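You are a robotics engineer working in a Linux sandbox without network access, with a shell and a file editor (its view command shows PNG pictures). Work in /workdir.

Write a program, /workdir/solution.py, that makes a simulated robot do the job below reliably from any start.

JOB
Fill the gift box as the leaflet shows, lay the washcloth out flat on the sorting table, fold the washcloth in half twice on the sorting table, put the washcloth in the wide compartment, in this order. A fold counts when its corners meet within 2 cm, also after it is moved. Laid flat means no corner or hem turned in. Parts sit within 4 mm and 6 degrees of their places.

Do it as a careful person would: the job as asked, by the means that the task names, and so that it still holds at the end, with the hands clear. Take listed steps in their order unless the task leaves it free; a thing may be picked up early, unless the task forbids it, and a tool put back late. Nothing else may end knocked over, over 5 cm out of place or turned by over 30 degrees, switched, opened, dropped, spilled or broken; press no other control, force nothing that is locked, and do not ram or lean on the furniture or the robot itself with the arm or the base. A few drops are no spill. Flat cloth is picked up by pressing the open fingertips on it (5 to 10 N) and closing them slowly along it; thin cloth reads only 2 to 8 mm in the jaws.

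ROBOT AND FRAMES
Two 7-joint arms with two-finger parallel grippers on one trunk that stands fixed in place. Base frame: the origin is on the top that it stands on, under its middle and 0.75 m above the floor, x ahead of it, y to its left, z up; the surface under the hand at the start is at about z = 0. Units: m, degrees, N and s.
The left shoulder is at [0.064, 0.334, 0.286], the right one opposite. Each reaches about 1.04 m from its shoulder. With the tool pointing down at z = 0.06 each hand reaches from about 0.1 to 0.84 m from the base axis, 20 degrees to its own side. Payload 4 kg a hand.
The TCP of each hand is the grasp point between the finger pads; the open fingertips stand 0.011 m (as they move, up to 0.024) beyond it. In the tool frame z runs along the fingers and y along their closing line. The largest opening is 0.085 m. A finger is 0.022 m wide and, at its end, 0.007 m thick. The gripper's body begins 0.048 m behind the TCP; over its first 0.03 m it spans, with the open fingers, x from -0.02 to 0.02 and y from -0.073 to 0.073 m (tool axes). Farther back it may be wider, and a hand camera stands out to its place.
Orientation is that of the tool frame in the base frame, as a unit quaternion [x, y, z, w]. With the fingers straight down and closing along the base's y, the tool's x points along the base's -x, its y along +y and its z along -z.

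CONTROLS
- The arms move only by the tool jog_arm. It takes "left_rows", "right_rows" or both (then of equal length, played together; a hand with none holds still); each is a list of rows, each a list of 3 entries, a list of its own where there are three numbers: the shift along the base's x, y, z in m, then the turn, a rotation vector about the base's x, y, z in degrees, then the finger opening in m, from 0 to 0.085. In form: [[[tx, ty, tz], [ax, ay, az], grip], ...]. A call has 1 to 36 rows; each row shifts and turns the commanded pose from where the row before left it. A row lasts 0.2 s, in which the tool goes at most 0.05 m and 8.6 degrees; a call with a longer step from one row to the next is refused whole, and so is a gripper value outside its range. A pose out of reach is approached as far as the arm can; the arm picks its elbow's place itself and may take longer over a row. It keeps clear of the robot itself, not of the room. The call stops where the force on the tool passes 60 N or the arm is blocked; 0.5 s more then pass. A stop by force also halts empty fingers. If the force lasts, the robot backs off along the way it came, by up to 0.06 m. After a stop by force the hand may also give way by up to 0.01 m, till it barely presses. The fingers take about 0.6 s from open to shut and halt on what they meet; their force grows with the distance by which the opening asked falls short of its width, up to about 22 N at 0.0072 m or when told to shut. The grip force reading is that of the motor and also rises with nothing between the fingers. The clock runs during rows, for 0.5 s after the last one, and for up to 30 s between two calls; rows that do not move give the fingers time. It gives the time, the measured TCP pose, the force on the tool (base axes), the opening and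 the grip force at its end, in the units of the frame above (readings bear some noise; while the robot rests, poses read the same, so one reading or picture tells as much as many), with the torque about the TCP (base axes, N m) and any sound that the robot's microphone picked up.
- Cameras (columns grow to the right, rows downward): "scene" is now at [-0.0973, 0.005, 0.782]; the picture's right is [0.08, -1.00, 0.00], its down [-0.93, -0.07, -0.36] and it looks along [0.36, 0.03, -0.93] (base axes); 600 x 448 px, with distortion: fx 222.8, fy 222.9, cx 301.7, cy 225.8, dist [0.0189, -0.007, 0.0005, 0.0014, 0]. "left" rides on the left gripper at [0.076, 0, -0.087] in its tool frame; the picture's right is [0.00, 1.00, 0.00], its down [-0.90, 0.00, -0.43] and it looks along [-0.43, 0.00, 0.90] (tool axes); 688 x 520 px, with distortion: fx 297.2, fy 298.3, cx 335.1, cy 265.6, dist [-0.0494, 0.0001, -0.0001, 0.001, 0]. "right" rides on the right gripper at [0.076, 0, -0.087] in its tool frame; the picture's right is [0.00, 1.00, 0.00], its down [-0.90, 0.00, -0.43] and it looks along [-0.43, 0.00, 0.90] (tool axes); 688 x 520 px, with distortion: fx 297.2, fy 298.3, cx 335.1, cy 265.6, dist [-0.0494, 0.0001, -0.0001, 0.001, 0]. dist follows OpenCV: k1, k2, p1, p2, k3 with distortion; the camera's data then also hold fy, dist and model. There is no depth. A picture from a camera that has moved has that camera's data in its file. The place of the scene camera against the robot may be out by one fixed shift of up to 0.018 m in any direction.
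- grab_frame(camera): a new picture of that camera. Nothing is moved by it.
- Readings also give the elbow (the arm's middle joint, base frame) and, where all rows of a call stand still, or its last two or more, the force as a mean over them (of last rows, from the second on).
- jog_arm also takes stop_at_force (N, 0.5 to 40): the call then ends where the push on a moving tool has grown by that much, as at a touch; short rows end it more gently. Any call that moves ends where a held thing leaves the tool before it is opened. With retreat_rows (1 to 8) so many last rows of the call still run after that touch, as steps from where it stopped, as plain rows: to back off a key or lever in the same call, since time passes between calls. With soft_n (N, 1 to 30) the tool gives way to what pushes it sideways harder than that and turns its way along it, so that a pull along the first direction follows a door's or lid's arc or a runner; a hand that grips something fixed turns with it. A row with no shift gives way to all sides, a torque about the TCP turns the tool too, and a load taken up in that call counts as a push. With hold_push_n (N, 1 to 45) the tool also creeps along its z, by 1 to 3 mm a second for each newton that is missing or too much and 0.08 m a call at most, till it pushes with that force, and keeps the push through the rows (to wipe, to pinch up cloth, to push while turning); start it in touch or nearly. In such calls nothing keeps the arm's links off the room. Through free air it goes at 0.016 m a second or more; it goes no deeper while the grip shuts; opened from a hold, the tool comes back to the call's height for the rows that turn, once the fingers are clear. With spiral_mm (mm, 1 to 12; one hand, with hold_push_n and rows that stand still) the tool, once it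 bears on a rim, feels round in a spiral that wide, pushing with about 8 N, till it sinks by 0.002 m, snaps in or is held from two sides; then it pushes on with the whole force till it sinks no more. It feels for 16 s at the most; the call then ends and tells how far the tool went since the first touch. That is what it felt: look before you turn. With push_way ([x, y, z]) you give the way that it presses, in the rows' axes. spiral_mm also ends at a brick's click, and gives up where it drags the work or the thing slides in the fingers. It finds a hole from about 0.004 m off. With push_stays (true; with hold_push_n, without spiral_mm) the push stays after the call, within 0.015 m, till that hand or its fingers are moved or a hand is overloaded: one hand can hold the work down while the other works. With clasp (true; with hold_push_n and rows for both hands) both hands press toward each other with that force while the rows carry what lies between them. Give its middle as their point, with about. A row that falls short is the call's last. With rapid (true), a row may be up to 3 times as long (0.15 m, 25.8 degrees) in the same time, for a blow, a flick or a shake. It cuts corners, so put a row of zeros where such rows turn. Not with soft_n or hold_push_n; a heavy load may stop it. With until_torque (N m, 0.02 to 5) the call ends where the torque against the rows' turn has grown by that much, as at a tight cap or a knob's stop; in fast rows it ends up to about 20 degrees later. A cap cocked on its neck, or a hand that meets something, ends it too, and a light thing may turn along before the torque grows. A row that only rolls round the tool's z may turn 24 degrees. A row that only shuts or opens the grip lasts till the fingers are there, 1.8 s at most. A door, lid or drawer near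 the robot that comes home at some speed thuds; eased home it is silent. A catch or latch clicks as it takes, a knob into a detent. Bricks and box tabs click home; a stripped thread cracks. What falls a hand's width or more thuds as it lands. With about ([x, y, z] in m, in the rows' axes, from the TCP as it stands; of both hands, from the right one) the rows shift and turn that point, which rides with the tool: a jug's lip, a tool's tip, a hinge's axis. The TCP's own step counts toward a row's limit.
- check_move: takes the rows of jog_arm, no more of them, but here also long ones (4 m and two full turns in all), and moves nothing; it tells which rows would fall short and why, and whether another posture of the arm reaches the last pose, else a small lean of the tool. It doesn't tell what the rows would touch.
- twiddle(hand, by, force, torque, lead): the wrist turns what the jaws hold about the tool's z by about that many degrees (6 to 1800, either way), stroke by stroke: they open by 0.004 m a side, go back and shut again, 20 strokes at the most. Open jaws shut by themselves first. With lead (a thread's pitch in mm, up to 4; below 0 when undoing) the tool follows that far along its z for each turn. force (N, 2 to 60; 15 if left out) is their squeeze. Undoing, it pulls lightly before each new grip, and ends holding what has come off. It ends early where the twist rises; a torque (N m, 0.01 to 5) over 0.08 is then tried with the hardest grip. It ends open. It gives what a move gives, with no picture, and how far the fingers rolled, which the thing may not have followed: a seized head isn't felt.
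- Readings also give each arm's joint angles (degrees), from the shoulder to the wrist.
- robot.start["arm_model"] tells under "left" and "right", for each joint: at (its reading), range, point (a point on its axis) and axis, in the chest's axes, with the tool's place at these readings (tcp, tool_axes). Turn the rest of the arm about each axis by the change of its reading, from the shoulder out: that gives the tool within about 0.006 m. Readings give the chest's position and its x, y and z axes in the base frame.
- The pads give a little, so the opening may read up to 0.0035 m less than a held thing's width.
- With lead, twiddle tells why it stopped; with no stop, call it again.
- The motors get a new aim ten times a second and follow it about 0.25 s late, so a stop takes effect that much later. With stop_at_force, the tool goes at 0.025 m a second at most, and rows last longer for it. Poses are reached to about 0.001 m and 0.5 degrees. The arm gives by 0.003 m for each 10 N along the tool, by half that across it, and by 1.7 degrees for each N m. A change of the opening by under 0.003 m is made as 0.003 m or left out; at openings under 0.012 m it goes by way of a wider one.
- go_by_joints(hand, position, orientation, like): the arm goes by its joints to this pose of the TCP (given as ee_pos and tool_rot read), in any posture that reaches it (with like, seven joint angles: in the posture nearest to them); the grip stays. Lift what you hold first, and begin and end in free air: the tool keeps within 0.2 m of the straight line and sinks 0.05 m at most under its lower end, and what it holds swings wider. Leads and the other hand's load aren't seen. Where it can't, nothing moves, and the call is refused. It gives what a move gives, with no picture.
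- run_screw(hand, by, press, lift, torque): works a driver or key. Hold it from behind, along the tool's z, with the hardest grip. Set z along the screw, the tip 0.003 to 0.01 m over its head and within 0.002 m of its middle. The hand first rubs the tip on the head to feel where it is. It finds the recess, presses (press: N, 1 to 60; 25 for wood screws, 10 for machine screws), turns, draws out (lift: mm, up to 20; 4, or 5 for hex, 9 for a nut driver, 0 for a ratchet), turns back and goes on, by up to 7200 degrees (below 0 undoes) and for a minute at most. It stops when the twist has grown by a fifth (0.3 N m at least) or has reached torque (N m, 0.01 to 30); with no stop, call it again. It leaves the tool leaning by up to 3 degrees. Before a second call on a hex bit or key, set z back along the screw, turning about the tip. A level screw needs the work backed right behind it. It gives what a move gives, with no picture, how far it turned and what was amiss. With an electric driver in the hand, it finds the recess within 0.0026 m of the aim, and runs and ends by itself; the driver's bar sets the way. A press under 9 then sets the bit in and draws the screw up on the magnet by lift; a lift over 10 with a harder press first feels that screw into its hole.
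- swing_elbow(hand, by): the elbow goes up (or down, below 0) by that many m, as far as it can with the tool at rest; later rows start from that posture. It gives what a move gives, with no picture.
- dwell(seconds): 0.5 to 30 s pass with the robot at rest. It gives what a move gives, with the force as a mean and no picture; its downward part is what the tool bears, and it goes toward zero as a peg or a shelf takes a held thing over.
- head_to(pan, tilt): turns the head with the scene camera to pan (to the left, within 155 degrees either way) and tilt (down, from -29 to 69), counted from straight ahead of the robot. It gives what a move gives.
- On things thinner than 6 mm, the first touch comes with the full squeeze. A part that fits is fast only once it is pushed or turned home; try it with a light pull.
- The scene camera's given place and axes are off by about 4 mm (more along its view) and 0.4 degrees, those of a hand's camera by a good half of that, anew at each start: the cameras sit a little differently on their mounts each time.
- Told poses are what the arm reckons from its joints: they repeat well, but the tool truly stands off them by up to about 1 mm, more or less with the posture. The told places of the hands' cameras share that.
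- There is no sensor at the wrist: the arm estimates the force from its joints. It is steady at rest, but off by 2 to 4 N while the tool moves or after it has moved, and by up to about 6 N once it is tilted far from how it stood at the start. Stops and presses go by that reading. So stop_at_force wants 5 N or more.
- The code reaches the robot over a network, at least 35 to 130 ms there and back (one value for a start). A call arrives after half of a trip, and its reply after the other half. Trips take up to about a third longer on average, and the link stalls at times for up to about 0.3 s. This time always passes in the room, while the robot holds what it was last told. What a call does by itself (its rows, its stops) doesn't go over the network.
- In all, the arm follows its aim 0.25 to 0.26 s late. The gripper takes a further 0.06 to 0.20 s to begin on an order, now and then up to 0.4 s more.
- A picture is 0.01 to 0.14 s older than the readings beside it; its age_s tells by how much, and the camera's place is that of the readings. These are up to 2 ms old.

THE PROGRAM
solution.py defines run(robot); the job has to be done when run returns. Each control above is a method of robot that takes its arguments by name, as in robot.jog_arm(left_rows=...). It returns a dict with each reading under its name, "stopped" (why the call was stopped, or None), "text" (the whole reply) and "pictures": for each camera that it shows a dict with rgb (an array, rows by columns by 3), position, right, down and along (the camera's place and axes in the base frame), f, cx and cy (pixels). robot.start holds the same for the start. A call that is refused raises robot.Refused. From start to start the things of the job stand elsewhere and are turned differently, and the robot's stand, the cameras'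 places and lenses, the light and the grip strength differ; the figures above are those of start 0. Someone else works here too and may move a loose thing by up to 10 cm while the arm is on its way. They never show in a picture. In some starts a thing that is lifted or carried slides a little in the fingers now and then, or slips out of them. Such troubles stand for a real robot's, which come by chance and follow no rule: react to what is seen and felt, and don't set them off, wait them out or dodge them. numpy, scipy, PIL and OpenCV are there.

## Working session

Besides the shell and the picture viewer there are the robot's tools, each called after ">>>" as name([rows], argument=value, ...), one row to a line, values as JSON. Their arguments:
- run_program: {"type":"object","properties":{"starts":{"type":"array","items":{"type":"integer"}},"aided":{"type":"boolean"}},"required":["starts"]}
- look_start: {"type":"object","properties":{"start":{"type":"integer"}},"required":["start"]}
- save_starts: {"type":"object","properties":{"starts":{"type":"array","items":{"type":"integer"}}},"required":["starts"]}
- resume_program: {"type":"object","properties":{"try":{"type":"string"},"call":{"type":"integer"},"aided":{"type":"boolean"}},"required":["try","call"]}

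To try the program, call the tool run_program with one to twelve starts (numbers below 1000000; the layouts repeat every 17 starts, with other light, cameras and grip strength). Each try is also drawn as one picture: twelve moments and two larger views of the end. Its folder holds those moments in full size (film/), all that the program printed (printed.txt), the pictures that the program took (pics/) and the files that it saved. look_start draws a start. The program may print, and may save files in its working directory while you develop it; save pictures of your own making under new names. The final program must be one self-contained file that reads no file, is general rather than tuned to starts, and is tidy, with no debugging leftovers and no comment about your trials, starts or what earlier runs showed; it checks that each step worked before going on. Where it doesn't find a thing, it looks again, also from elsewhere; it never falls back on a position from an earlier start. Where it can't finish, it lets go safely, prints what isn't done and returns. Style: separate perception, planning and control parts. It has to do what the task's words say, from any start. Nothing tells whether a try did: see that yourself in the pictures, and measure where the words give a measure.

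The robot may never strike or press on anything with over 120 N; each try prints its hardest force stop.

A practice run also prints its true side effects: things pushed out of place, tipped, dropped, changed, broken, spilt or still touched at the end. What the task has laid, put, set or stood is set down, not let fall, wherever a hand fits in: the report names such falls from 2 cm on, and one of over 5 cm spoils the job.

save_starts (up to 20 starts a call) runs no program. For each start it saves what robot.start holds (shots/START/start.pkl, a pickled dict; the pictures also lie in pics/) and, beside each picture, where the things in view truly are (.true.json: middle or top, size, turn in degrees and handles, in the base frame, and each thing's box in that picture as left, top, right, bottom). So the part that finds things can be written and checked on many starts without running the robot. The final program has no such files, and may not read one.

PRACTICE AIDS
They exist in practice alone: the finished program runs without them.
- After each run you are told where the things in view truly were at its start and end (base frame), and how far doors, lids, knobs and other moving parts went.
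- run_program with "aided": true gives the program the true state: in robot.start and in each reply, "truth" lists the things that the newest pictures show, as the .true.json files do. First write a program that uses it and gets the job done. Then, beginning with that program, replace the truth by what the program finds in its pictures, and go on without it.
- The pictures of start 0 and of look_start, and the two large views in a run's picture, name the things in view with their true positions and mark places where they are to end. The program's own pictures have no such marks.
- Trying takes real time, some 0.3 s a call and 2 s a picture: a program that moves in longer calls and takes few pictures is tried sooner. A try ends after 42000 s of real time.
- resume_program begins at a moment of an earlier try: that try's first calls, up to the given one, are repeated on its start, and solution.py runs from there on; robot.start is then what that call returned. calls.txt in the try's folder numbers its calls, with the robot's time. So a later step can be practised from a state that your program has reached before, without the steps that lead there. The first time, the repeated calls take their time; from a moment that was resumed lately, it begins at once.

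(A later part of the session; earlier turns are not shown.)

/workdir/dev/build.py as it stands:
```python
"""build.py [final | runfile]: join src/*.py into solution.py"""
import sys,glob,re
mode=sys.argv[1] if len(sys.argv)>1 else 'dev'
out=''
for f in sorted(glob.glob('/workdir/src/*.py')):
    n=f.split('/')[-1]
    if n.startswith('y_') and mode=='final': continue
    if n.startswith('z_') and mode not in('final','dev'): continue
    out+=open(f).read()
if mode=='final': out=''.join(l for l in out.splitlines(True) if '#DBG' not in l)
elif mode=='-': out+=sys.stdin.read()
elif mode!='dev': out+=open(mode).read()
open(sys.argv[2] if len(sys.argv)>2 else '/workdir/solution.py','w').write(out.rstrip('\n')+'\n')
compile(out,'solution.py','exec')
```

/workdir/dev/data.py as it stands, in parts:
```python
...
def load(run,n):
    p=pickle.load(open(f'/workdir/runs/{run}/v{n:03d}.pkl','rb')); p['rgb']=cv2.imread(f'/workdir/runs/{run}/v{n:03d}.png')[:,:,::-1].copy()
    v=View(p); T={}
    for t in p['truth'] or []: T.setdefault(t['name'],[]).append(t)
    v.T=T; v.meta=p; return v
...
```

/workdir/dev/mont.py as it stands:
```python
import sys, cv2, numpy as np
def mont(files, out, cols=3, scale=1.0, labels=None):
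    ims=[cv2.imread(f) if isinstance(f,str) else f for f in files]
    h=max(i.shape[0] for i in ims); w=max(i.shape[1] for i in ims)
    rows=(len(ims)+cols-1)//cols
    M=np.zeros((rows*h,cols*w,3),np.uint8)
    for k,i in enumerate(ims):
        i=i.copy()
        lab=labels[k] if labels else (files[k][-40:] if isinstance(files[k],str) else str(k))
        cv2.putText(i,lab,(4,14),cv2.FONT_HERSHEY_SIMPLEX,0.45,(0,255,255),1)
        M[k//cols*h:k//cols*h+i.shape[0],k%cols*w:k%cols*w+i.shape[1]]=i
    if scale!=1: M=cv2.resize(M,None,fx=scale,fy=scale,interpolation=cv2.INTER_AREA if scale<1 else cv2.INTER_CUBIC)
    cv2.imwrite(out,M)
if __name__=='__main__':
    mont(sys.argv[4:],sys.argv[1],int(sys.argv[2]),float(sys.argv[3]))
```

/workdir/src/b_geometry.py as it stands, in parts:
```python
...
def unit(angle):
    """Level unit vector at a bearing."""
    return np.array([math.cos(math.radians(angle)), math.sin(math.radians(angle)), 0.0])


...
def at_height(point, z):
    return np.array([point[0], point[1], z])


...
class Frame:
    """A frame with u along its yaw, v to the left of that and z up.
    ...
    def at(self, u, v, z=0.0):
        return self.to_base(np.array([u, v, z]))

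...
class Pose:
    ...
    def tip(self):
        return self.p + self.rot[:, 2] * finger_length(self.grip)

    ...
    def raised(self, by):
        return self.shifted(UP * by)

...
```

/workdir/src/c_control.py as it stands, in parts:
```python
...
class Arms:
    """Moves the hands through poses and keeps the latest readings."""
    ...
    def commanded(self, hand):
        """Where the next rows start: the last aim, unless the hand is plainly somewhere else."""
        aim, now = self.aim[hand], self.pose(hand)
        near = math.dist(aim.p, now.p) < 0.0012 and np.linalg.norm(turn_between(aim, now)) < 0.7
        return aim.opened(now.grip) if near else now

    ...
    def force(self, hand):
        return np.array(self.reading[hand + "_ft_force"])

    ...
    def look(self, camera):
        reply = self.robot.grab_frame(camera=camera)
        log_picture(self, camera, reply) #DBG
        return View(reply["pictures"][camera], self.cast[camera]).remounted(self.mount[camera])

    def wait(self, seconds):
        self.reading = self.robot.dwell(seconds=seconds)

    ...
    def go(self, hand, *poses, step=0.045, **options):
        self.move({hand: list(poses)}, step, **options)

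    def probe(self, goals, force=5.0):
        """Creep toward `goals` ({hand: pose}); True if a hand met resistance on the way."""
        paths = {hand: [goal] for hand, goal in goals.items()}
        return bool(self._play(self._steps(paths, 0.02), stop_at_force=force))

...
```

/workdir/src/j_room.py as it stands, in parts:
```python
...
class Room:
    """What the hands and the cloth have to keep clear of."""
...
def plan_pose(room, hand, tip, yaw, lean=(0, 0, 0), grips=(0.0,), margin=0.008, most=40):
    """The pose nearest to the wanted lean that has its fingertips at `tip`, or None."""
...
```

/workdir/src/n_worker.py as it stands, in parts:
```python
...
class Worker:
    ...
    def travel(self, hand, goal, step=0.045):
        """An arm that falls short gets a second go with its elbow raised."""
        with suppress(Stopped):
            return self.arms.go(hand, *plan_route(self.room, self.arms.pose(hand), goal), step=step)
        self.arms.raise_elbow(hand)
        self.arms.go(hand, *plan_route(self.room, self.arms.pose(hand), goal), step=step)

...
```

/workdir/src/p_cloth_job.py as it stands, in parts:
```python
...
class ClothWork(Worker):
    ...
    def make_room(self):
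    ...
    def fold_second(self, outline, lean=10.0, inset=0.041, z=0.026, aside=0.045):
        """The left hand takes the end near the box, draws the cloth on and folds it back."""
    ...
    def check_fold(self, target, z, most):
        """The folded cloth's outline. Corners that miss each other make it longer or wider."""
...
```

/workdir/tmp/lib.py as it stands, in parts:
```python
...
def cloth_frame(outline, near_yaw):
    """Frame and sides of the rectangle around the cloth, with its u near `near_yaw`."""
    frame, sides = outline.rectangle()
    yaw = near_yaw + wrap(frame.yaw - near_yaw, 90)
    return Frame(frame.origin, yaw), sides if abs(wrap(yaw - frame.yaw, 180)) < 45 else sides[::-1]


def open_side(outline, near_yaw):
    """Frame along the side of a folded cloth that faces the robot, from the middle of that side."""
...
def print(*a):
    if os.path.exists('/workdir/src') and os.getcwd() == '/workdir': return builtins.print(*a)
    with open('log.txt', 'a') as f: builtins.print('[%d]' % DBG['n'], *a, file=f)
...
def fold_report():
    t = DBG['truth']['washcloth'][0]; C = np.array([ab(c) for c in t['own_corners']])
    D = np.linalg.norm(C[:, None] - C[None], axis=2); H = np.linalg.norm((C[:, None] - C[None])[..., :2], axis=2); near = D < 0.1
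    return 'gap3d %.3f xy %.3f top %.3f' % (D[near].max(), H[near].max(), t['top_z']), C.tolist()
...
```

```bash
cd /workdir; cat > dev/lg.sh <<'EOF'
#!/bin/bash
# lg.sh run start [width]
echo "== $2"; grep -v -E "^\[[0-9]+\] (box|  strip|lane|   hang|   elbow|  tips|  edge|  tip)" runs/$1_start$2/log.txt | sed -E "s/np.float64//g; s/\('open ([0-9.]+) top [0-9.]+', .*\]\]\)/open \1/; s/lean \[ ?-?0\. +-?0\. +0\.\] //; s/\{'left': \((-?[0-9]+)[^}]*\}/\1/; s/; the commanded.*//; s/ +/ /g" | cut -c1-${3:-200}
EOF
chmod +x dev/lg.sh; for s in 117 118 119 120; do dev/lg.sh 046 $s; done
```

```text
== 117
[7] survey t 30.6 area 0.29 flat False open 0.29
[8] pinched left z 0.0075 op 0.0064 gf 4.0 c2:26mm
[9] trail length 0.280 held c2:30mm end c0:32mm flaw 0.6
[10] pinched left z 0.0075 op 0.004 gf 30.3 c0:20mm
[11] trail length 0.309 held c0:21mm end c2:6mm flaw 1.5
[12] pinched right z 0.0077 op 0.004 gf 30.8 lean [-3. -4. 0.] c2:87mm
[14] apex [0.248, 0.092, 0.004] len 0.222 ang 90 flaw 0.4 c3:1mm
[15] pinched right z 0.0048 op 0.0052 gf 5.1 c3:26mm
[15] Flattening starts over: the cloth slipped out of the fingers
[16] survey t 128.1 area 0.28 flat False open 0.26
[17] pinched left z 0.0046 op 0.0028 gf 31.1 c1:25mm
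[18] trail length 0.308 held c1:2mm end c3:51mm flaw 0.4
[19] pinched left z 0.0074 op 0.006 gf 9.5 c3:37mm
[20] trail length 0.271 held c3:44mm end c1:24mm flaw 0.4
[21] pinched left z 0.0074 op 0.0044 gf 31.3 c1:22mm
[22] trail length 0.229 held c1:23mm end c3:90mm flaw 0.9
[23] pinched left z 0.0071 op 0.0068 gf 8.9 c3:68mm
[24] trail length 0.279 held c2:41mm end c1:0mm flaw 0.3
[25] pinched left z 0.0045 op 0.0052 gf 4.5 c1:25mm
[26] trail length 0.295 held c1:2mm end c3:41mm flaw 1.9
[26] Flattening starts over: no corner came free
[28] survey t 284.0 area 0.80 flat False open 0.79
[29] pinched left z 0.0075 op 0.004 gf 3.9 c0:29mm
[29] jog left t 299.6 [0.216, -0.011, 0.213] goal [0.104, -0.102, 0.059] yaw 73/64 F [0. 0.2 1.5] op 0.0 stopped in row 11 (left hand): the held thing left the tool
[29] Flattening starts over: stopped in row 11 (left hand): the held thing left the tool
[30] survey t 304.5 area 0.35 flat False open 0.35
[31] pinched left z 0.0076 op 0.0028 gf 31.2 c3:22mm
[32] trail length 0.336 held c0:4mm end c2:10mm flaw 1.4
[33] pinched right z 0.0047 op 0.0044 gf 30.9 lean [-4. -3. 0.] c2:82mm
[35] apex [0.244, 0.111, 0.004] len 0.236 ang 93 flaw 0.3 c3:1mm
[36] pinched right z 0.0044 op 0.0048 gf 6.0 c3:25mm
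[36] felt 0.2275 135 True
[36] felt 0.2414 -44 True
[37] survey t 387.3 area 1.03 flat True open 1.00
[38] pinched left z 0.0043 op 0.0036 gf 4.2 c0:29mm
[39] pinched right z 0.0048 op 0.0048 gf 6.9 c3:25mm
[40] lower left [0.106, -0.042, 0.004] expected [0.084, -0.034, 0.0] flaw 0.2 c1:3mm
[41] lower right [0.372, -0.026, 0.004] expected [0.348, -0.033, 0.0] flaw 0.4 c2:1mm
[42] FOLD rect [0.2742 0.1322] area 0.0347 ('gap3d 0.022 xy 0.012 top 0.021', [[0.106, -0.034, 0.015], [0.106, -0.037, 0.009], [0.373, -0.026, 0.003], [0.363, -0.019, 0.021]])
[43] pinched left z 0.0050 op 0.0076 gf 12.3 lean [-7. 7. 0.] c3:46mm
[44] lower left [0.207, -0.03, 0.004] expected [0.196, -0.03, 0.0] flaw 0.5 c0:9mm
[45] FOLD rect [0.1408 0.1365] area 0.0178 ('gap3d 0.027 xy 0.017 top 0.037', [[0.214, -0.032, 0.012], [0.214, -0.034, 0.007], [0.219, -0.033, 0.03], [0.205, -0.024, 0.009]])
[46] pinched left z 0.0115 op 0.008 gf 19.8 lean [ 12. -16. 0.] c2:57mm
[46] up 0.0076
[47] STOWED ('gap3d 0.025 xy 0.019 top 0.057', [[0.455, -0.076, 0.021], [0.459, -0.081, 0.017], [0.47, -0.076, 0.039], [0.452, -0.069, 0.023]]) [[-0.072, -0.011, 0.021], [-0.069, -0.016, 0.017], [-0.0
[47] end 459.2
== 118
[8] survey t 43.9 area 0.30 flat False open 0.29
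[9] pinched left z 0.0076 op 0.006 gf 7.4 c2:28mm
[10] trail length 0.287 held c2:30mm end c0:25mm flaw 0.3
[11] pinched left z 0.0080 op 0.0031 gf 41.8 c0:21mm
[12] trail length 0.335 held c0:22mm end c2:7mm flaw 1.9
[13] pinched right z 0.0080 op 0.0039 gf 41.8 lean [ 0. -15. 0.] c2:85mm
[15] apex [0.318, 0.058, 0.004] len 0.241 ang 92 flaw 0.2 c3:1mm
[16] pinched right z 0.0041 op 0.0047 gf 10.0 lean [-1. -6. 0.] c3:28mm
[16] felt 0.2426 131 True
[16] felt 0.2513 -48 True
[17] survey t 153.3 area 1.01 flat True open 1.00
[18] pinched left z 0.0048 op 0.0023 gf 41.7 c0:28mm
[19] pinched right z 0.0045 op 0.0036 gf 41.8 c3:25mm
[20] lower left [0.077, -0.013, 0.004] expected [0.082, -0.025, 0.0] flaw 0.2 c1:5mm
[21] lower right [0.345, -0.03, 0.004] expected [0.345, -0.041, 0.0] flaw 0.3 c2:2mm
[22] FOLD rect [0.2737 0.1369] area 0.0353 ('gap3d 0.024 xy 0.021 top 0.019', [[0.076, -0.005, 0.018], [0.081, -0.012, 0.009], [0.347, -0.013, 0.003], [0.332, -0.028, 0.014]])
[23] pinched left z 0.0054 op 0.0068 gf 26.4 lean [-6. 8. 0.] c2:52mm
[24] lower left [0.166, -0.016, 0.004] expected [0.162, -0.01, 0.0] flaw 2.0 c0:14mm
[25] FOLD rect [0.1413 0.1407] area 0.0183 ('gap3d 0.037 xy 0.031 top 0.037', [[0.173, -0.021, 0.008], [0.177, -0.03, 0.008], [0.167, -0.001, 0.029], [0.153, -0.013, 0.009]])
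[26] pinched left z 0.0117 op 0.0096 gf 37.0 lean [ 8. -18. 0.] c2:49mm
[26] up 0.0091
[27] STOWED ('gap3d 0.060 xy 0.060 top 0.044', [[0.464, -0.076, 0.013], [0.51, -0.093, 0.02], [0.459, -0.064, 0.03], [0.452, -0.077, 0.019]]) [[-0.063, -0.011, 0.013], [-0.017, -0.027, 0.02], [-0.068,
[27] end 220.4
== 119
[8] survey t 45.3 area 0.29 flat False open 0.28
[9] pinched left z 0.0080 op 0.0068 gf 5.3 c2:28mm
[10] trail length 0.278 held c2:33mm end c0:1mm flaw 0.3
[11] pinched left z 0.0095 op 0.0 gf 25.1 c0:26mm
[11] pinched left z 0.0082 op 0.004 gf 4.3 lean [-4. -4. 0.] c0:26mm
[12] trail length 0.251 held c0:13mm end c3:37mm flaw 0.6
[13] pinched left z 0.0083 op 0.0056 gf 6.4 c3:18mm
[14] trail length 0.317 held c1:50mm end c3:2mm flaw 0.3
[15] pinched right z 0.0045 op 0.0052 gf 7.0 c0:74mm
[17] Flattening starts over: no corner of the cloth is in sight
[18] survey t 157.3 area 0.45 flat False open 0.44
[19] pinched left z 0.0051 op 0.0052 gf 8.1 c1:24mm
[20] trail length 0.295 held c1:2mm end c3:42mm flaw 1.5
[20] jog left t 181.2 [0.105, -0.102, 0.091] goal [0.105, -0.101, 0.1] yaw 64/64 F [-1.1 -0.2 -0.3] op 0.0248 the left arm fell short
[20] ['left hand out of reach, approached as far as the arm can: row 3 (row 3: the arm would meet the other arm; short by 0.009 m and 0.0 degrees)']
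[20] Flattening starts over: the left arm fell short
[21] survey t 192.1 area 0.57 flat False open 0.55
[22] pinched left z 0.0056 op 0.0032 gf 3.9 c0:24mm
[22] jog left t 203.9 [0.338, -0.013, 0.214] goal [0.36, 0.105, 0.409] yaw 161/84 F [-1.2 -0.9 0.7] op 0.0 stopped in row 7 (left hand): the held thing left the tool
[22] Flattening starts over: stopped in row 7 (left hand): the held thing left the tool
[23] survey t 212.1 area 0.58 flat False open 0.56
[24] pinched left z 0.0049 op 0.0052 gf 5.8 c1:24mm
[25] trail length 0.335 held c1:2mm end c3:1mm flaw 0.3
[26] pinched right z 0.0046 op 0.0032 gf 30.7 lean [-4. -3. 0.] c3:84mm
[28] apex [0.222, 0.117, 0.004] len 0.241 ang 91 flaw 0.2 c2:2mm
[29] pinched right z 0.0047 op 0.0028 gf 30.7 c2:26mm
[29] felt 0.2404 141 True
[29] felt 0.2289 -38 True
[29] jog left t 283.0 [0.129, -0.033, 0.309] goal [0.135, -0.14, 0.298] yaw 161/161 F [-2.2 -0.4 -0.9] op 0.0024 the left arm fell short
[29] jog right t 283.0 [0.356, -0.026, 0.309] goal [0.368, -0.115, 0.298] yaw 121/121 F [ 3.9 -1.4 0.2] op 0.0028 the left arm fell short
[29] ['left hand out of reach, approached as far as the arm can: row 4 (row 4: the arm would meet the other arm; short by 0.019 m and 1.0 degrees)']
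[29] Flattening starts over: the left arm fell short
[30] survey t 295.9 area 0.45 flat False open 0.45
[31] pinched left z 0.0078 op 0.0044 gf 5.4 c1:17mm
[32] pinched right z 0.0050 op 0.004 gf 3.3 c3:26mm
[32] felt 0.2700 -38 True
[33] survey t 339.5 area 1.02 flat True open 1.00
[34] pinched left z 0.0048 op 0.0028 gf 30.4 c1:28mm
[35] pinched right z 0.0054 op 0.0028 gf 31.1 c2:25mm
[36] lower left [0.083, -0.012, 0.004] expected [0.088, -0.037, 0.0] flaw 0.3 c0:1mm
[37] lower right [0.35, 0.011, 0.004] expected [0.351, -0.009, 0.0] flaw 0.3 c3:1mm
[37] jog left t 364.6 [0.097, 0.031, 0.076] goal [0.098, 0.007, 0.037] yaw 97/95 F [-1.5 -1.1 0.1] op 0.0024 the left arm fell short
[37] jog right t 364.6 [0.32, 0.055, 0.083] goal [0.324, 0.031, 0.04] yaw 182/185 F [0.3 0.1 0.7] op 0.0024 the left arm fell short
[37] ['left hand out of reach, approached as far as the arm can: row 12 (row 12: the arm would meet the other arm; short by 0.007 m and 4.0 degrees)', 'right hand out of reach, approached as far as th
[37] Folding starts over: the left arm fell short
[38] survey t 377.9 area 0.54 flat False open 0.52
[39] pinched left z 0.0099 op 0.0028 gf 31.2 c1:109mm
[40] jog right t 390.9 [0.326, 0.144, 0.05] goal [0.324, 0.145, 0.043] yaw 96/96 F [ 1.9 -0.9 0.4] op 0.0384 the right arm fell short
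[40] ['right hand out of reach, approached as far as the arm can: row 2 (row 2: joint 1, 7 at its end (1 is at the shoulder); short by 0.008 m and 0.0 degrees)']
[40] Flattening starts over: the right arm fell short
[41] survey t 403.4 area 0.53 flat False open 0.52
[42] pinched left z 0.0079 op 0.0028 gf 30.9 c1:107mm
[43] jog right t 416.2 [0.323, 0.147, 0.051] goal [0.32, 0.147, 0.043] yaw 98/97 F [ 2.9 -0.4 1.6] op 0.0384 the right arm fell short
[43] ['right hand out of reach, approached as far as the arm can: row 2 (row 2: joint 1, 7 at its end (1 is at the shoulder); short by 0.008 m and 0.0 degrees)']
[43] Flattening starts over: the right arm fell short
[44] survey t 427.9 area 0.53 flat False open 0.52
[45] pinched left z 0.0077 op 0.0048 gf 8.9 c1:103mm
[46] jog right t 440.3 [0.324, 0.146, 0.077] goal [0.32, 0.145, 0.045] yaw 98/98 F [ 2.1 -1.2 2.3] op 0.038 the right arm fell short
[46] ['right hand out of reach, approached as far as the arm can: row 1 (row 1: joint 1, 7 at its end (1 is at the shoulder); short by 0.006 m and 0.0 degrees)']
[46] Flattening starts over: the right arm fell short
[47] survey t 452.1 area 0.52 flat False open 0.51
[48] pinched left z 0.0079 op 0.0044 gf 5.5 c1:106mm
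[49] jog right t 465.0 [0.323, 0.147, 0.073] goal [0.319, 0.146, 0.045] yaw 99/99 F [ 3.6 -0.8 1.5] op 0.038 the right arm fell short
[49] ['right hand out of reach, approached as far as the arm can: row 2 (row 2: joint 1, 7 at its end (1 is at the shoulder); short by 0.029 m and 1.0 degrees)']
[49] Flattening starts over: the right arm fell short
[50] survey t 476.6 area 0.52 flat False open 0.51
[51] pinched left z 0.0082 op 0.0056 gf 5.5 c1:103mm
[52] jog right t 489.0 [0.323, 0.146, 0.073] goal [0.32, 0.145, 0.045] yaw 99/99 F [ 2.3 -1. 0.4] op 0.0384 the right arm fell short
[52] ['right hand out of reach, approached as far as the arm can: row 2 (row 2: joint 1, 7 at its end (1 is at the shoulder); short by 0.029 m and 0.0 degrees)']
[52] Flattening starts over: the right arm fell short
[53] survey t 500.5 area 0.52 flat False open 0.51
[54] pinched left z 0.0089 op 0.0028 gf 31.2 c1:106mm
[55] jog right t 513.9 [0.321, 0.147, 0.077] goal [0.315, 0.149, 0.045] yaw 99/99 F [ 3.2 -1.4 0.3] op 0.0384 the right arm fell short
[55] ['right hand out of reach, approached as far as the arm can: row 1 (row 1: joint 1, 7 at its end (1 is at the shoulder); short by 0.006 m and 0.0 degrees)']
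[55] Flattening starts over: the right arm fell short
[56] survey t 526.6 area 0.53 flat False open 0.52
[57] pinched left z 0.0079 op 0.0052 gf 6.9 c1:100mm
[58] jog right t 539.6 [0.319, 0.151, 0.091] goal [0.315, 0.149, 0.045] yaw 87/87 F [ 2.7 -1.7 -0.2] op 0.0376 the right arm fell short
[58] ['right hand out of reach, approached as far as the arm can: row 1 (row 1: joint 1, 7 at its end (1 is at the shoulder); short by 0.019 m and 0.0 degrees)']
[58] Flattening starts over: the right arm fell short
[59] survey t 553.4 area 0.52 flat False open 0.51
[60] pinched left z 0.0080 op 0.006 gf 4.0 c1:105mm
[61] jog right t 566.0 [0.319, 0.15, 0.072] goal [0.315, 0.149, 0.044] yaw 87/87 F [ 2.9 -1.8 -0.8] op 0.0384 the right arm fell short
[61] ['right hand out of reach, approached as far as the arm can: row 2 (row 2: joint 1, 7 at its end (1 is at the shoulder); short by 0.028 m and 0.0 degrees)']
[61] Flattening starts over: the right arm fell short
[62] survey t 577.6 area 0.53 flat False open 0.52
[63] pinched left z 0.0077 op 0.0064 gf 3.3 c1:106mm
[64] jog right t 590.4 [0.32, 0.149, 0.073] goal [0.314, 0.149, 0.044] yaw 86/86 F [ 1.5 -1.1 1.1] op 0.038 the right arm fell short
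[64] ['right hand out of reach, approached as far as the arm can: row 2 (row 2: joint 1, 7 at its end (1 is at the shoulder); short by 0.029 m and 0.0 degrees)']
[64] Flattening starts over: the right arm fell short
[65] survey t 601.9 area 0.53 flat False open 0.51
[66] pinched left z 0.0078 op 0.006 gf 3.8 c1:107mm
[67] jog right t 615.0 [0.318, 0.149, 0.063] goal [0.314, 0.149, 0.044] yaw 87/87 F [ 2.5 -2. 0. ] op 0.038 the right arm fell short
[67] ['right hand out of reach, approached as far as the arm can: row 2 (row 2: joint 1, 7 at its end (1 is at the shoulder); short by 0.02 m and 0.0 degrees)']
[67] Flattening starts over: the right arm fell short
[67] FAILED the washcloth did not come to lie flat
[67] end 618.5
== 120
[7] survey t 33.6 area 0.35 flat False open 0.34
[8] pinched left z 0.0087 op 0.0064 gf 4.5 lean [ 1. -4. 0.] c3:22mm
[9] trail length 0.336 held c3:27mm end c1:0mm flaw 0.3
[10] pinched right z 0.0049 op 0.0061 gf 3.2 lean [-5. -2. 0.] c1:76mm
[12] apex [0.195, 0.041, 0.004] len 0.143 ang 126 flaw 1.9 c2:69mm
[12] apex [0.313, 0.038, 0.004] len 0.225 ang 137 flaw 2.4 c0:68mm
[12] apex [0.197, -0.142, 0.004] len 0.093 ang 135 flaw 2.3 c3:90mm
[12] Flattening starts over: no side corner landed in the open
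[12] jog left t 80.3 [0.125, -0.084, 0.088] goal [0.124, -0.084, 0.1] yaw 42/42 F [ 1. -0.2 -0.7] op 0.025 the left arm fell short
[12] ['left hand out of reach, approached as far as the arm can: row 3 (row 3: the arm would meet the other arm; short by 0.012 m and 0.0 degrees)']
[13] survey t 88.2 area 0.59 flat False open 0.57
[14] pinched left z 0.0048 op 0.0029 gf 22.8 c3:26mm
[15] trail length 0.347 held c3:2mm end c1:2mm flaw 0.2
[16] pinched right z 0.0051 op 0.0061 gf 2.4 lean [-4. -3. 0.] c1:78mm
[18] apex [0.229, 0.07, 0.004] len 0.185 ang 121 flaw 1.7 c2:35mm
[19] pinched right z 0.0040 op 0.0067 gf 2.7 lean [-1. -3. 0.] c2:12mm
[19] felt 0.2080 132 True
[19] felt 0.2251 -47 True
[20] survey t 166.4 area 1.00 flat True open 0.98
[21] pinched left z 0.0046 op 0.0045 gf 3.0 c3:27mm
[22] pinched right z 0.0049 op 0.0038 gf 3.4 c2:27mm
[22] jog left t 186.3 [0.109, 0.148, 0.13] goal [0.108, 0.15, 0.164] yaw 133/117 F [ 0.3 1.5 -0.6] op 0.0038 stopped in row 9 (right hand): the held thing left the tool
[22] jog right t 186.3 [0.341, 0.135, 0.128] goal [0.343, 0.138, 0.164] yaw 132/147 F [0.1 0. 1.9] op 0.0 stopped in row 9 (right hand): the held thing left the tool
[22] Folding starts over: stopped in row 9 (right hand): the held thing left the tool
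[23] survey t 198.6 area 0.77 flat False open 0.76
[24] pinched left z 0.0057 op 0.0026 gf 22.3 lean [0. 5. 0.] c0:26mm
[25] trail length 0.320 held c0:0mm end c2:42mm flaw 0.9
[26] pinched left z 0.0076 op 0.0067 gf 6.4 c2:21mm
[27] trail length 0.278 held c2:26mm end c0:35mm flaw 0.4
[28] pinched left z 0.0103 op 0.0061 gf 3.8 c0:29mm
[28] jog left t 261.2 [0.354, 0.1, 0.391] goal [0.36, 0.105, 0.409] yaw 86/84 F [ 0.5 0. -0.2] op 0.0 stopped in row 13 (left hand): the held thing left the tool
[28] Flattening starts over: stopped in row 13 (left hand): the held thing left the tool
[29] survey t 267.2 area 0.24 flat False open 0.22
[30] pinched left z 0.0137 op 0.008 gf 15.0 c0:37mm
[31] trail length 0.198 held c0:7mm end c1:1mm flaw 0.3
[32] pinched left z 0.0049 op 0.0051 gf 4.5 c1:26mm
[33] trail length 0.329 held c1:4mm end c3:1mm flaw 0.9
[34] pinched right z 0.0032 op 0.0045 gf 23.0 lean [-3. -1. 0.] c3:84mm
[36] apex [0.309, 0.067, 0.004] len 0.238 ang 96 flaw 0.5 c2:24mm
[37] pinched right z 0.0056 op 0.0061 gf 17.9 lean [-2. -2. 0.] c2:13mm
[37] felt 0.2144 132 True
[37] felt 0.2429 -47 True
[38] survey t 370.1 area 0.98 flat False open 0.96
[39] pinched left z 0.0048 op 0.0038 gf 4.5 c1:28mm
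[40] pinched right z 0.0069 op 0.0067 gf 6.0 c2:16mm
[40] felt 0.2453 -47 True
[41] survey t 410.2 area 0.98 flat False open 0.96
[42] pinched left z 0.0048 op 0.0045 gf 3.5 c1:25mm
[43] pinched right z 0.0074 op 0.0061 gf 8.5 c2:15mm
[43] felt 0.2459 -47 True
[44] survey t 449.8 area 0.97 flat False open 0.96
[45] pinched left z 0.0048 op 0.0048 gf 3.9 c1:25mm
[46] pinched right z 0.0073 op 0.0064 gf 2.9 c2:15mm
[46] felt 0.2511 -47 True
[47] survey t 488.9 area 0.98 flat False open 0.97
[48] pinched left z 0.0047 op 0.0048 gf 2.4 c1:27mm
[49] pinched right z 0.0074 op 0.0077 gf 4.7 c2:13mm
[49] jog left t 509.8 [0.125, 0.069, 0.312] goal [0.12, 0.069, 0.314] yaw -28/-28 F [ 1.2 0. -0.6] op 0.0051 stopped in row 3 (right hand): the held thing left the tool
[49] jog right t 509.8 [0.398, 0.055, 0.314] goal [0.403, 0.055, 0.314] yaw 112/112 F [ 0.6 -1.1 0.2] op 0.0 stopped in row 3 (right hand): the held thing left the tool
[49] Flattening starts over: the cloth slipped out of the fingers
[50] survey t 523.8 area 0.27 flat False open 0.26
[51] pinched left z 0.0085 op 0.0061 gf 5.1 c3:67mm
[52] trail length 0.214 held c3:73mm end c2:0mm flaw 0.5
[53] pinched left z 0.0090 op 0.0035 gf 22.6 c2:27mm
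[54] trail length 0.328 held c2:15mm end c0:1mm flaw 0.3
[55] pinched right z 0.0055 op 0.0045 gf 22.7 c0:77mm
[57] apex [0.318, 0.052, 0.004] len 0.236 ang 114 flaw 1.3 c3:52mm
[58] pinched right z 0.0072 op 0.0077 gf 6.6 lean [ 1. -10. 0.] c3:25mm
[58] jog left t 607.1 [0.138, 0.068, 0.314] goal [0.12, 0.069, 0.314] yaw 152/152 F [ 1.8 0.6 -0.5] op 0.0035 stopped in row 2 (right hand): the held thing left the tool
[58] jog right t 607.1 [0.386, 0.056, 0.313] goal [0.403, 0.055, 0.314] yaw 112/112 F [-0.3 1.7 1.4] op 0.0 stopped in row 2 (right hand): the held thing left the tool
[58] Flattening starts over: the cloth slipped out of the fingers
[60] survey t 622.5 area 0.23 flat False open 0.22
[61] pinched left z 0.0140 op 0.0064 gf 5.2 c1:11mm
[62] trail length 0.292 held c2:41mm end c0:0mm flaw 0.3
[63] pinched left z 0.0107 op 0.0 gf 17.9 c0:25mm
[63] pinched left z 0.0082 op 0.0064 gf 4.5 lean [-5. 4. 0.] c0:25mm
[64] trail length 0.258 held c0:54mm end c2:2mm flaw 0.4
[65] pinched left z 0.0117 op 0.0032 gf 21.9 c2:32mm
[66] trail length 0.295 held c1:43mm end c3:23mm flaw 0.5
[67] pinched left z 0.0084 op 0.0064 gf 5.1 c3:21mm
[68] trail length 0.311 held c3:11mm end c1:3mm flaw 0.4
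[69] pinched right z 0.0045 op 0.0067 gf 6.3 c0:37mm
[71] apex [0.271, 0.048, 0.004] len 0.196 ang 99 flaw 0.5 c2:12mm
[72] pinched right z 0.0086 op 0.0067 gf 4.4 lean [ 7. -14. 0.] c2:18mm
[72] jog left t 758.8 [0.129, 0.069, 0.313] goal [0.12, 0.069, 0.314] yaw 152/152 F [ 2.8 0. -0.5] op 0.0 stopped in row 3 (left hand): the held thing left the tool
[72] jog right t 758.8 [0.395, 0.056, 0.314] goal [0.403, 0.055, 0.314] yaw 112/112 F [1.1 0.7 1. ] op 0.0064 stopped in row 3 (left hand): the held thing left the tool
[72] Flattening starts over: the cloth slipped out of the fingers
[73] survey t 771.5 area 0.31 flat False open 0.31
[74] pinched left z 0.0049 op 0.0048 gf 3.3 c1:25mm
[75] trail length 0.304 held c1:2mm end c3:1mm flaw 0.2
[76] pinched left z 0.0044 op 0.0051 gf 5.8 c3:25mm
[77] trail length 0.334 held c3:2mm end c1:2mm flaw 0.3
[78] pinched right z 0.0051 op 0.0064 gf 17.2 c1:70mm
[80] apex [0.2, 0.023, 0.004] len 0.131 ang 119 flaw 1.6 c0:63mm
[80] apex [0.308, 0.022, 0.004] len 0.212 ang 144 flaw 2.8 c2:6mm
[80] Flattening starts over: no side corner landed in the open
[81] survey t 851.1 area 0.48 flat False open 0.46
[82] pinched left z 0.0076 op 0.0061 gf 8.1 c3:27mm
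[83] trail length 0.333 held c3:2mm end c1:1mm flaw 0.2
[84] pinched right z 0.0053 op 0.0067 gf 3.8 c1:70mm
[86] apex [0.249, 0.075, 0.004] len 0.201 ang 89 flaw 0.2 c0:0mm
[87] pinched right z 0.0040 op 0.0026 gf 22.6 lean [-2. -2. 0.] c0:26mm
[87] felt 0.2395 132 True
[87] felt 0.2301 -47 True
[87] jog left t 926.3 [0.13, 0.131, 0.034] goal [0.134, 0.132, 0.032] yaw 177/177 F [ 0.6 -0.8 4.1] op 0.0038 stopped in row 19 (right hand): the held thing left the tool
[87] jog right t 926.3 [0.369, 0.121, 0.032] goal [0.365, 0.12, 0.032] yaw 87/87 F [-2. -1.3 1.4] op 0.0 stopped in row 19 (right hand): the held thing left the tool
[87] Flattening starts over: stopped in row 19 (right hand): the held thing left the tool
[87] FAILED the washcloth did not come to lie flat
[87] end 929.8
```

```bash
cd /workdir; R=runs/046_start; python3 dev/mont.py tmp/m1.jpg 4 0.66 ${R}113/o025.jpg ${R}113/o028.jpg ${R}113/o029.jpg ${R}113/v030.png ${R}118/o022.jpg ${R}118/o025.jpg ${R}118/o026.jpg ${R}118/v027.png ${R}120/o020.jpg ${R}120/o038.jpg ${R}120/o040.jpg ${R}115/o033.jpg; grep -h elbow runs/046_start119/log.txt runs/046_start120/log.txt | cut -c1-200
```

```text
[17]    elbow right 0.174 -> 0.032 [66.9, -33.1, 103.4, 93.5, 32.3, 79.9, -12.6] [93.9, -17.5, 153.7, 92.9, 7.7, 71.6, 13.3] [0.673, -0.319, 0.28]
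[37]    elbow right 0.151 -> 0.072 [68.8, -30.1, 108.9, 93.2, 28.6, 78.3, -8.8] [81.0, -20.5, 134.0, 93.3, 15.2, 72.9, 5.3] [0.672, -0.318, 0.28]
[40]    elbow right 0.371 -> 0.042 [73.1, -64.5, 64.8, 93.2, 60.4, 111.2, -42.7] [90.6, -18.0, 148.3, 92.9, 9.9, 72.3, 11.0] [0.672, -0.318, 0.281]
[43]    elbow right 0.377 -> 0.069 [73.1, -65.4, 63.8, 93.6, 61.1, 111.8, -43.6] [81.3, -19.9, 135.0, 93.6, 14.5, 72.4, 5.8] [0.671, -0.318, 0.281]
[46]    elbow right 0.373 -> 0.046 [73.3, -65.0, 64.3, 93.2, 60.7, 111.8, -43.2] [88.5, -18.1, 145.6, 93.3, 10.7, 72.0, 10.0] [0.671, -0.318, 0.281]
[49]    elbow right 0.377 -> 0.067 [73.2, -65.4, 63.8, 93.6, 61.1, 111.9, -43.4] [81.9, -19.8, 135.9, 93.5, 14.2, 72.5, 6.4] [0.671, -0.318, 0.281]
[52]    elbow right 0.373 -> 0.056 [73.5, -65.2, 64.3, 92.8, 60.9, 112.0, -42.7] [85.8, -19.3, 141.4, 92.7, 12.3, 72.7, 8.5] [0.673, -0.318, 0.28]
[55]    elbow right 0.377 -> 0.067 [73.3, -65.3, 63.5, 93.9, 61.4, 111.8, -43.7] [81.7, -19.6, 135.8, 93.8, 14.1, 72.1, 6.5] [0.672, -0.317, 0.28]
[58]    elbow right 0.352 -> 0.030 [71.5, -61.2, 68.8, 93.3, 58.2, 107.1, -40.3] [95.6, -17.4, 155.3, 92.6, 7.6, 72.1, 13.3] [0.672, -0.317, 0.28]
[61]    elbow right 0.360 -> 0.074 [71.6, -62.5, 67.1, 93.5, 59.1, 108.1, -41.1] [80.1, -20.6, 132.9, 93.4, 15.4, 72.7, 4.9] [0.672, -0.318, 0.281]
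[64]    elbow right 0.358 -> 0.061 [71.4, -62.1, 67.6, 93.5, 58.7, 107.5, -41.0] [83.7, -19.5, 138.4, 93.2, 13.4, 72.5, 7.0] [0.672, -0.318, 0.281]
[43]    elbow right 0.083 -> 0.060 [-26.7, 20.2, 50.0, 93.6, -15.7, 73.7, 34.6] [-33.2, 18.2, 39.8, 93.7, -11.7, 72.4, 30.2] [0.671, -0.318, 0.279]
[49]    elbow right 0.117 -> 0.065 [-19.6, 24.0, 63.0, 93.5, -22.0, 76.3, 41.1] [-32.3, 18.7, 41.9, 93.2, -13.1, 73.2, 31.6] [0.673, -0.317, 0.281]
[80]    elbow right 0.107 -> 0.043 [-21.2, 22.8, 59.5, 93.8, -20.1, 75.1, 39.0] [-40.5, 17.2, 29.9, 93.2, -8.9, 72.0, 27.0] [0.672, -0.317, 0.279]
```

View /workdir/tmp/m1.jpg

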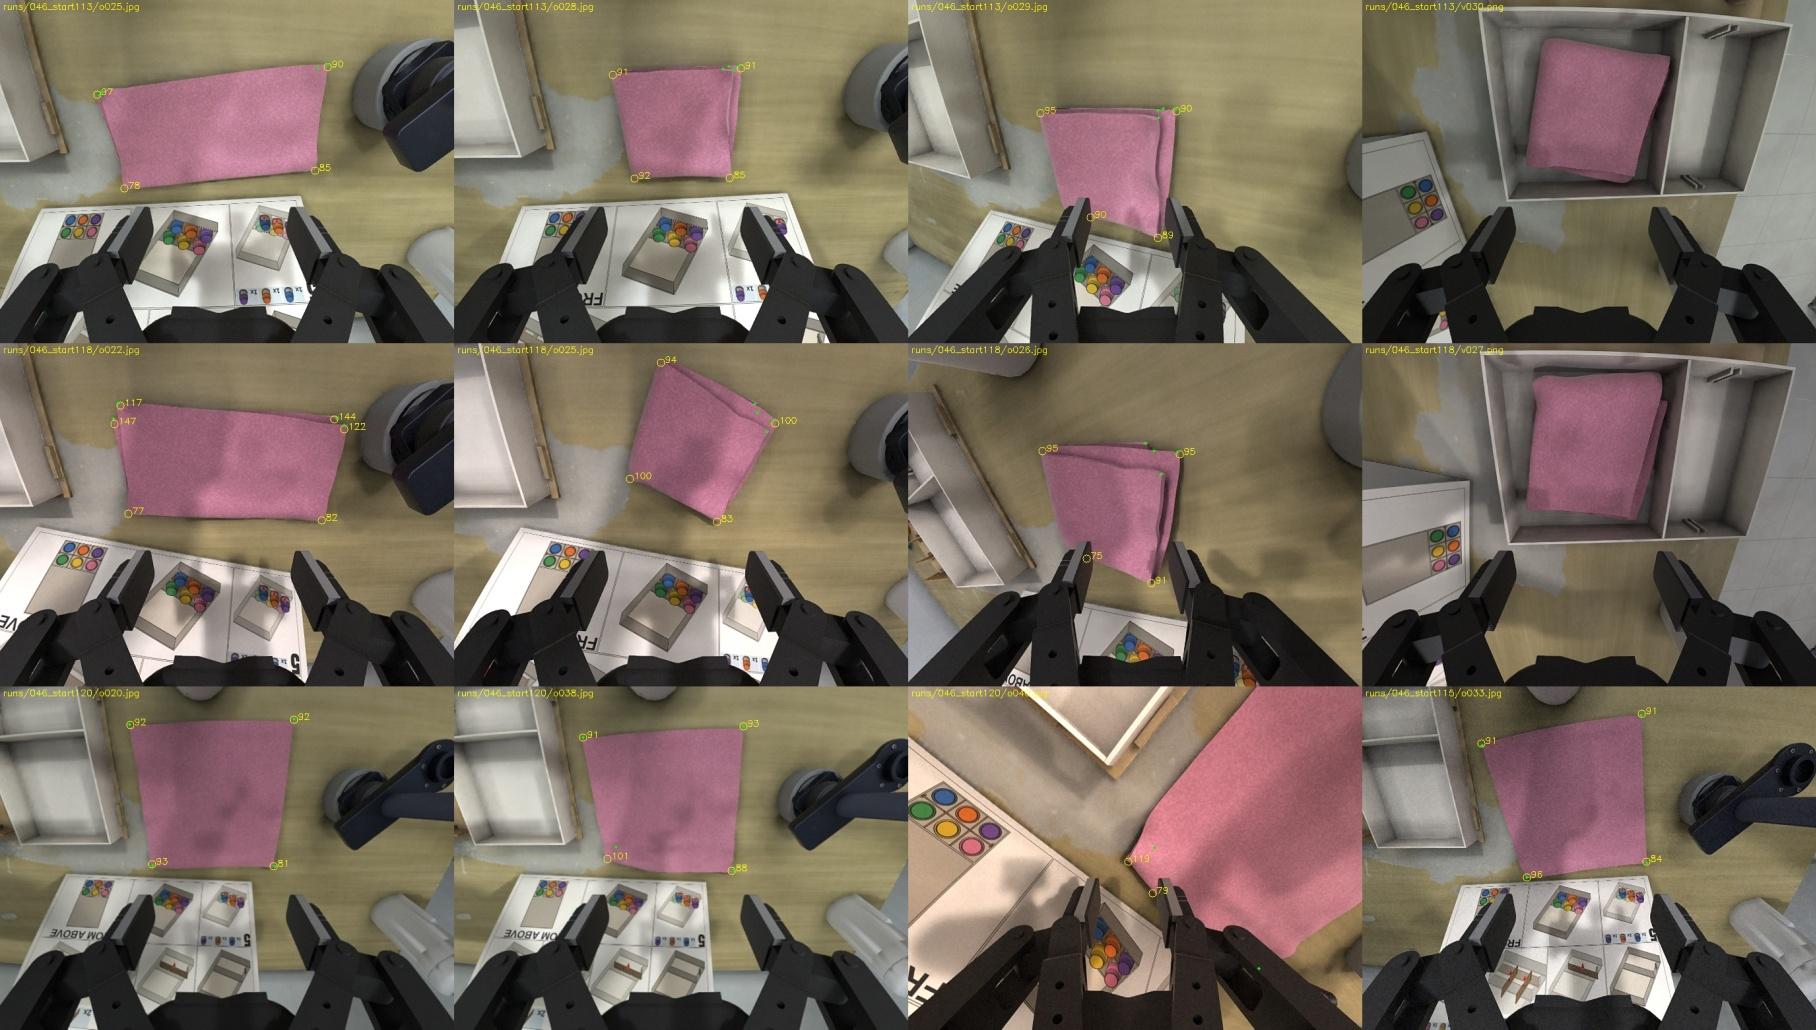

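```bash
cd /workdir; awk '/grab_frame/{n++; if(n>=20) print n, $0}' runs/046_start113/calls.txt; grep -E "lane|strip|box" runs/046_start113/log.txt runs/046_start115/log.txt| cut -c1-220; python3 - <<'EOF'
import pickle
d=pickle.load(open('/workdir/runs/046_start113/v028.pkl','rb'))
print(d['mount'], d['cast']); print([t for t in d['truth'] if t['name']=='washcloth'])
EOF
```

```text
20 96 197.7 s grab_frame
21 98 202.1 s grab_frame
22 103 211.2 s grab_frame
23 108 219.9 s grab_frame
24 109 220.1 s grab_frame
25 114 231.6 s grab_frame
26 116 233.9 s grab_frame
27 121 241.2 s grab_frame
28 125 248.0 s grab_frame
29 127 249.6 s grab_frame
30 136 268.3 s grab_frame
runs/046_start113/log.txt:[5] box [0.527, -0.065, 0.0] -45.628632537526684 0.9975845410628019 [ 0.00389336 -0.0015429  -0.00395477 -0.00250598 -0.00957957  0.01087878]
runs/046_start113/log.txt:[6]   strip [0.218, -0.03, 0.0] [0.029 0.021 0.029]
runs/046_start113/log.txt:[6] lane [0.361, 0.106, 0.0] -6 spread [0.246, 0.002, 0.0] 3.5597617021735886
runs/046_start115/log.txt:[5] box [0.529, -0.065, 0.0] -45.045983542203345 0.9923273657289002 [ 0.00029527  0.00170594  0.00222156  0.00112073 -0.00331694  0.00054037]
runs/046_start115/log.txt:[7]   strip [0.217, -0.031, 0.0] [0.028 0.023 0.027]
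runs/046_start115/log.txt:[7] lane [0.361, 0.106, 0.0] -6 spread [0.229, 0.005, 0.0] 3.605730231634567
[ 1.23149752e-03  6.44673667e-04  4.46677360e-05 -2.57398438e-03
 -3.73100419e-03  9.98750074e-03] [1.0198659  1.0164758  0.96365833]
[{'name': 'washcloth', 'centre': [0.221, -0.148, 0.013], 'corners': [[0.311, -0.136, 0.009], [0.214, -0.055, 0.03], [0.125, -0.147, 0.009], [0.23, -0.24, 0.021]], 'top_z': 0.035, 'own_corners': [[0.133, -0.155, 0.009], [0.139, -0.157, 0.004], [0.136, -0.151, 0.031], [0.125, -0.147, 0.009]], 'lies_open': 0.27}]
```

```bash
cd /workdir; cat > tmp/e9.py <<'EOF'


def pat(w, point, yaw, grip=0.0, force=6.0, hold=0.0):
    arms = w.arms
    pose = plan_pose(w.room, "left", at_height(point, 0.0), yaw, grips=(grip,), margin=0.003)
    w.travel("left", pose.raised(0.045))
    arms.probe({"left": pose.raised(-0.005)}, force)
    z = arms.pose("left").tip[2]
    if hold: arms.wait(hold)
    f = arms.force("left")
    arms.go("left", arms.pose("left").raised(0.08))
    arms.look("left"); print("  pat z %.4f" % z, f, fold_report())


def run(robot):
    arms, room = Arms(robot), Room()
    arms.mount["left"] = np.array([1.23e-03, 6.4e-04, 4.4e-05, -2.57e-03, -3.73e-03, 9.99e-03])
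    room.box = Frame(np.array([0.327, -0.419, 0]), -45)
    room.leaflet = Frame(np.array([0.394, -0.023, 0]) - unit(49) * 0.0965, -41)
    w = ClothWork(arms, room); w.make_room()
    outline = w.check_fold(w.strip.at(0, 0.065), 0.012, (0.295, 0.155))
    strip = open_side(outline, w.strip.yaw)
    pat(w, strip.at(0.118, 0.012), strip.yaw + 90)
    pat(w, strip.at(-0.122, 0.012), strip.yaw + 90)
    pat(w, strip.at(0.11, 0.02), strip.yaw + 90, force=12, hold=3)
    w.fold_second(w.check_fold(w.strip.at(0, 0.065), 0.012, (0.295, 0.155)))
    outline = w.check_fold(w.strip.at(0.05, 0.065), 0.02, (0.165, 0.165))
    pad, sides = cloth_frame(outline, w.strip.yaw)
    pat(w, pad.at(0.018 - sides[0] / 2, 0.04 - sides[1] / 2), pad.yaw + 180, grip=0.045)
    pat(w, pad.at(0.03 - sides[0] / 2, 0.04 - sides[1] / 2), pad.yaw + 180, grip=0.045, force=12)
    arms.wait(10); arms.look("left"); print(fold_report())
    w.check_fold(w.strip.at(0.05, 0.065), 0.02, (0.165, 0.165))
EOF
python3 dev/build.py tmp/e9.py
```

```text
(no output)
```

>>> resume_program(try="046_start113", call=114, aided=true)

```text
start 113: the program ran to its end; ended at 296 s after 40 calls; force stops 0; side effects: none; picture: runs/047_start113/film.png
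truly, at the start (base frame, m): long strip middle [0.566, -0.481, 0.028], turned -45.0 degrees; short strip middle [0.495, -0.552, 0.028], turned -45.0 degrees; short strip middle [0.53, -0.516, 0.028], turned -45.0 degrees; pink jar middle [0.453, -0.598, 0.04], turned -7.0 degrees; yellow jar middle [0.453, -0.704, 0.04], turned -57.0 degrees; green jar middle [0.4, -0.544, 0.04], turned -32.0 degrees; purple jar middle [0.346, -0.598, 0.04], turned -107.0 degrees; orange jar middle [0.525, -0.655, 0.04], turned -140.0 degrees; blue jar middle [0.4, -0.651, 0.04], turned -82.0 degrees; washcloth middle [0.112, -0.118, 0.021], its own corners [[0.148, -0.15, 0.003], [0.105, -0.043, 0.007], [0.041, -0.136, 0.032], [0.122, -0.224, 0.003]], 28% lying open; sorting table top [0.362, -0.189, 0.0], turned -45.0 degrees; wide compartment top [0.365, -0.381, 0.01], turned -45.0 degrees; gift leaflet middle [0.394, -0.023, 0.133], turned -41.0 degrees; gift box middle [0.327, -0.419, 0.031], turned -45.0 degrees
truly, at the end (base frame, m): long strip middle [0.566, -0.481, 0.028], turned -45.0 degrees; short strip middle [0.495, -0.552, 0.028], turned -45.0 degrees; short strip middle [0.53, -0.516, 0.028], turned -45.0 degrees; pink jar middle [0.453, -0.598, 0.04], turned -7.0 degrees; yellow jar middle [0.453, -0.704, 0.04], turned -57.0 degrees; green jar middle [0.4, -0.544, 0.04], turned -32.0 degrees; purple jar middle [0.346, -0.598, 0.04], turned -107.0 degrees; orange jar middle [0.525, -0.655, 0.04], turned -140.0 degrees; blue jar middle [0.4, -0.651, 0.04], turned -82.0 degrees; washcloth middle [0.222, -0.151, 0.013], its own corners [[0.133, -0.159, 0.009], [0.139, -0.161, 0.004], [0.137, -0.159, 0.028], [0.126, -0.153, 0.013]], 27% lying open; sorting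 table top [0.362, -0.189, 0.0], turned -45.0 degrees; wide compartment top [0.365, -0.381, 0.01], turned -45.0 degrees; gift leaflet middle [0.394, -0.023, 0.133], turned -41.0 degrees; gift box middle [0.327, -0.419, 0.031], turned -45.0 degrees; left drawer of the table middle [0.027, -0.1, -0.095], slid to 0.0 (shut 0.0, open 0.31); gift board middle [0.407, -0.499, 0.01], turned -45.0 degrees
truly, parts that move: right drawer of the table slides from 0 (shut) to 310 (open) mm: 0 at the start, 0 to 0 on the way, 0 at the end; left drawer of the table slides from 0 (shut) to 310 (open) mm: 0 at the start, 0 to 0 on the way, 0 at the end
```

```bash
cd /workdir; cat runs/047*/log.txt | cut -c1-250
```

```text
[0]   strip [0.216, -0.031, 0.0] [0.028 0.023 0.027]
[0] lane [0.361, 0.106, 0.0] -6 spread [0.244, 0.001, 0.0] 4
[1]   FOLD rect [0.2785 0.1338] area 0.0356 ('gap3d 0.022 xy 0.015 top 0.020', [[0.095, -0.023, 0.014], [0.101, -0.019, 0.007], [0.368, 0.01, 0.003], [0.354, 0.006, 0.02]])
[2]   pat z 0.0070 [-2.5 -0.7  2.4] ('gap3d 0.020 xy 0.014 top 0.019', [[0.095, -0.023, 0.014], [0.102, -0.02, 0.007], [0.368, 0.01, 0.003], [0.355, 0.006, 0.017]])
[3]   pat z 0.0064 [-0.3  1.2  3. ] ('gap3d 0.020 xy 0.014 top 0.019', [[0.095, -0.023, 0.014], [0.102, -0.02, 0.007], [0.368, 0.01, 0.003], [0.355, 0.006, 0.017]])
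[4]   pat z 0.0068 [-2.4 -0.2  0.9] ('gap3d 0.020 xy 0.014 top 0.019', [[0.095, -0.023, 0.014], [0.102, -0.02, 0.007], [0.369, 0.01, 0.003], [0.356, 0.005, 0.018]])
[5]   FOLD rect [0.2776 0.1342] area 0.0356 ('gap3d 0.020 xy 0.014 top 0.019', [[0.095, -0.023, 0.014], [0.102, -0.02, 0.007], [0.369, 0.01, 0.003], [0.356, 0.005, 0.018]])
[6]   pinched left z 0.0057 op 0.007 gf 16.7 lean [-8.  6.  0.] c3:52mm
[7]    lower left [0.197, -0.013, 0.004] expected [0.19, -0.011, 0.0] flaw 0.3 c0:10mm
[7]   edge yaw -42.4314757527951 -38.93038156671994
[7]   tip [0.236, 0.034, 0.025]
[8]   FOLD rect [0.1426 0.135 ] area 0.0179 ('gap3d 0.025 xy 0.014 top 0.036', [[0.206, -0.016, 0.009], [0.211, -0.013, 0.004], [0.209, -0.012, 0.029], [0.197, -0.016, 0.012]])
[9]   pat z 0.0150 [-0.9  0.2  4.4] ('gap3d 0.024 xy 0.015 top 0.036', [[0.206, -0.016, 0.009], [0.211, -0.013, 0.004], [0.209, -0.012, 0.028], [0.197, -0.017, 0.013]])
[10]   pat z 0.0150 [-0.4 -0.1  4.2] ('gap3d 0.024 xy 0.015 top 0.035', [[0.206, -0.018, 0.009], [0.212, -0.016, 0.004], [0.209, -0.016, 0.028], [0.197, -0.019, 0.013]])
[11] ('gap3d 0.024 xy 0.015 top 0.035', [[0.206, -0.018, 0.009], [0.212, -0.016, 0.004], [0.209, -0.016, 0.028], [0.197, -0.019, 0.013]])
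[12]   FOLD rect [0.1424 0.1347] area 0.0179 ('gap3d 0.024 xy 0.015 top 0.035', [[0.206, -0.018, 0.009], [0.212, -0.016, 0.004], [0.209, -0.016, 0.028], [0.197, -0.019, 0.013]])
```

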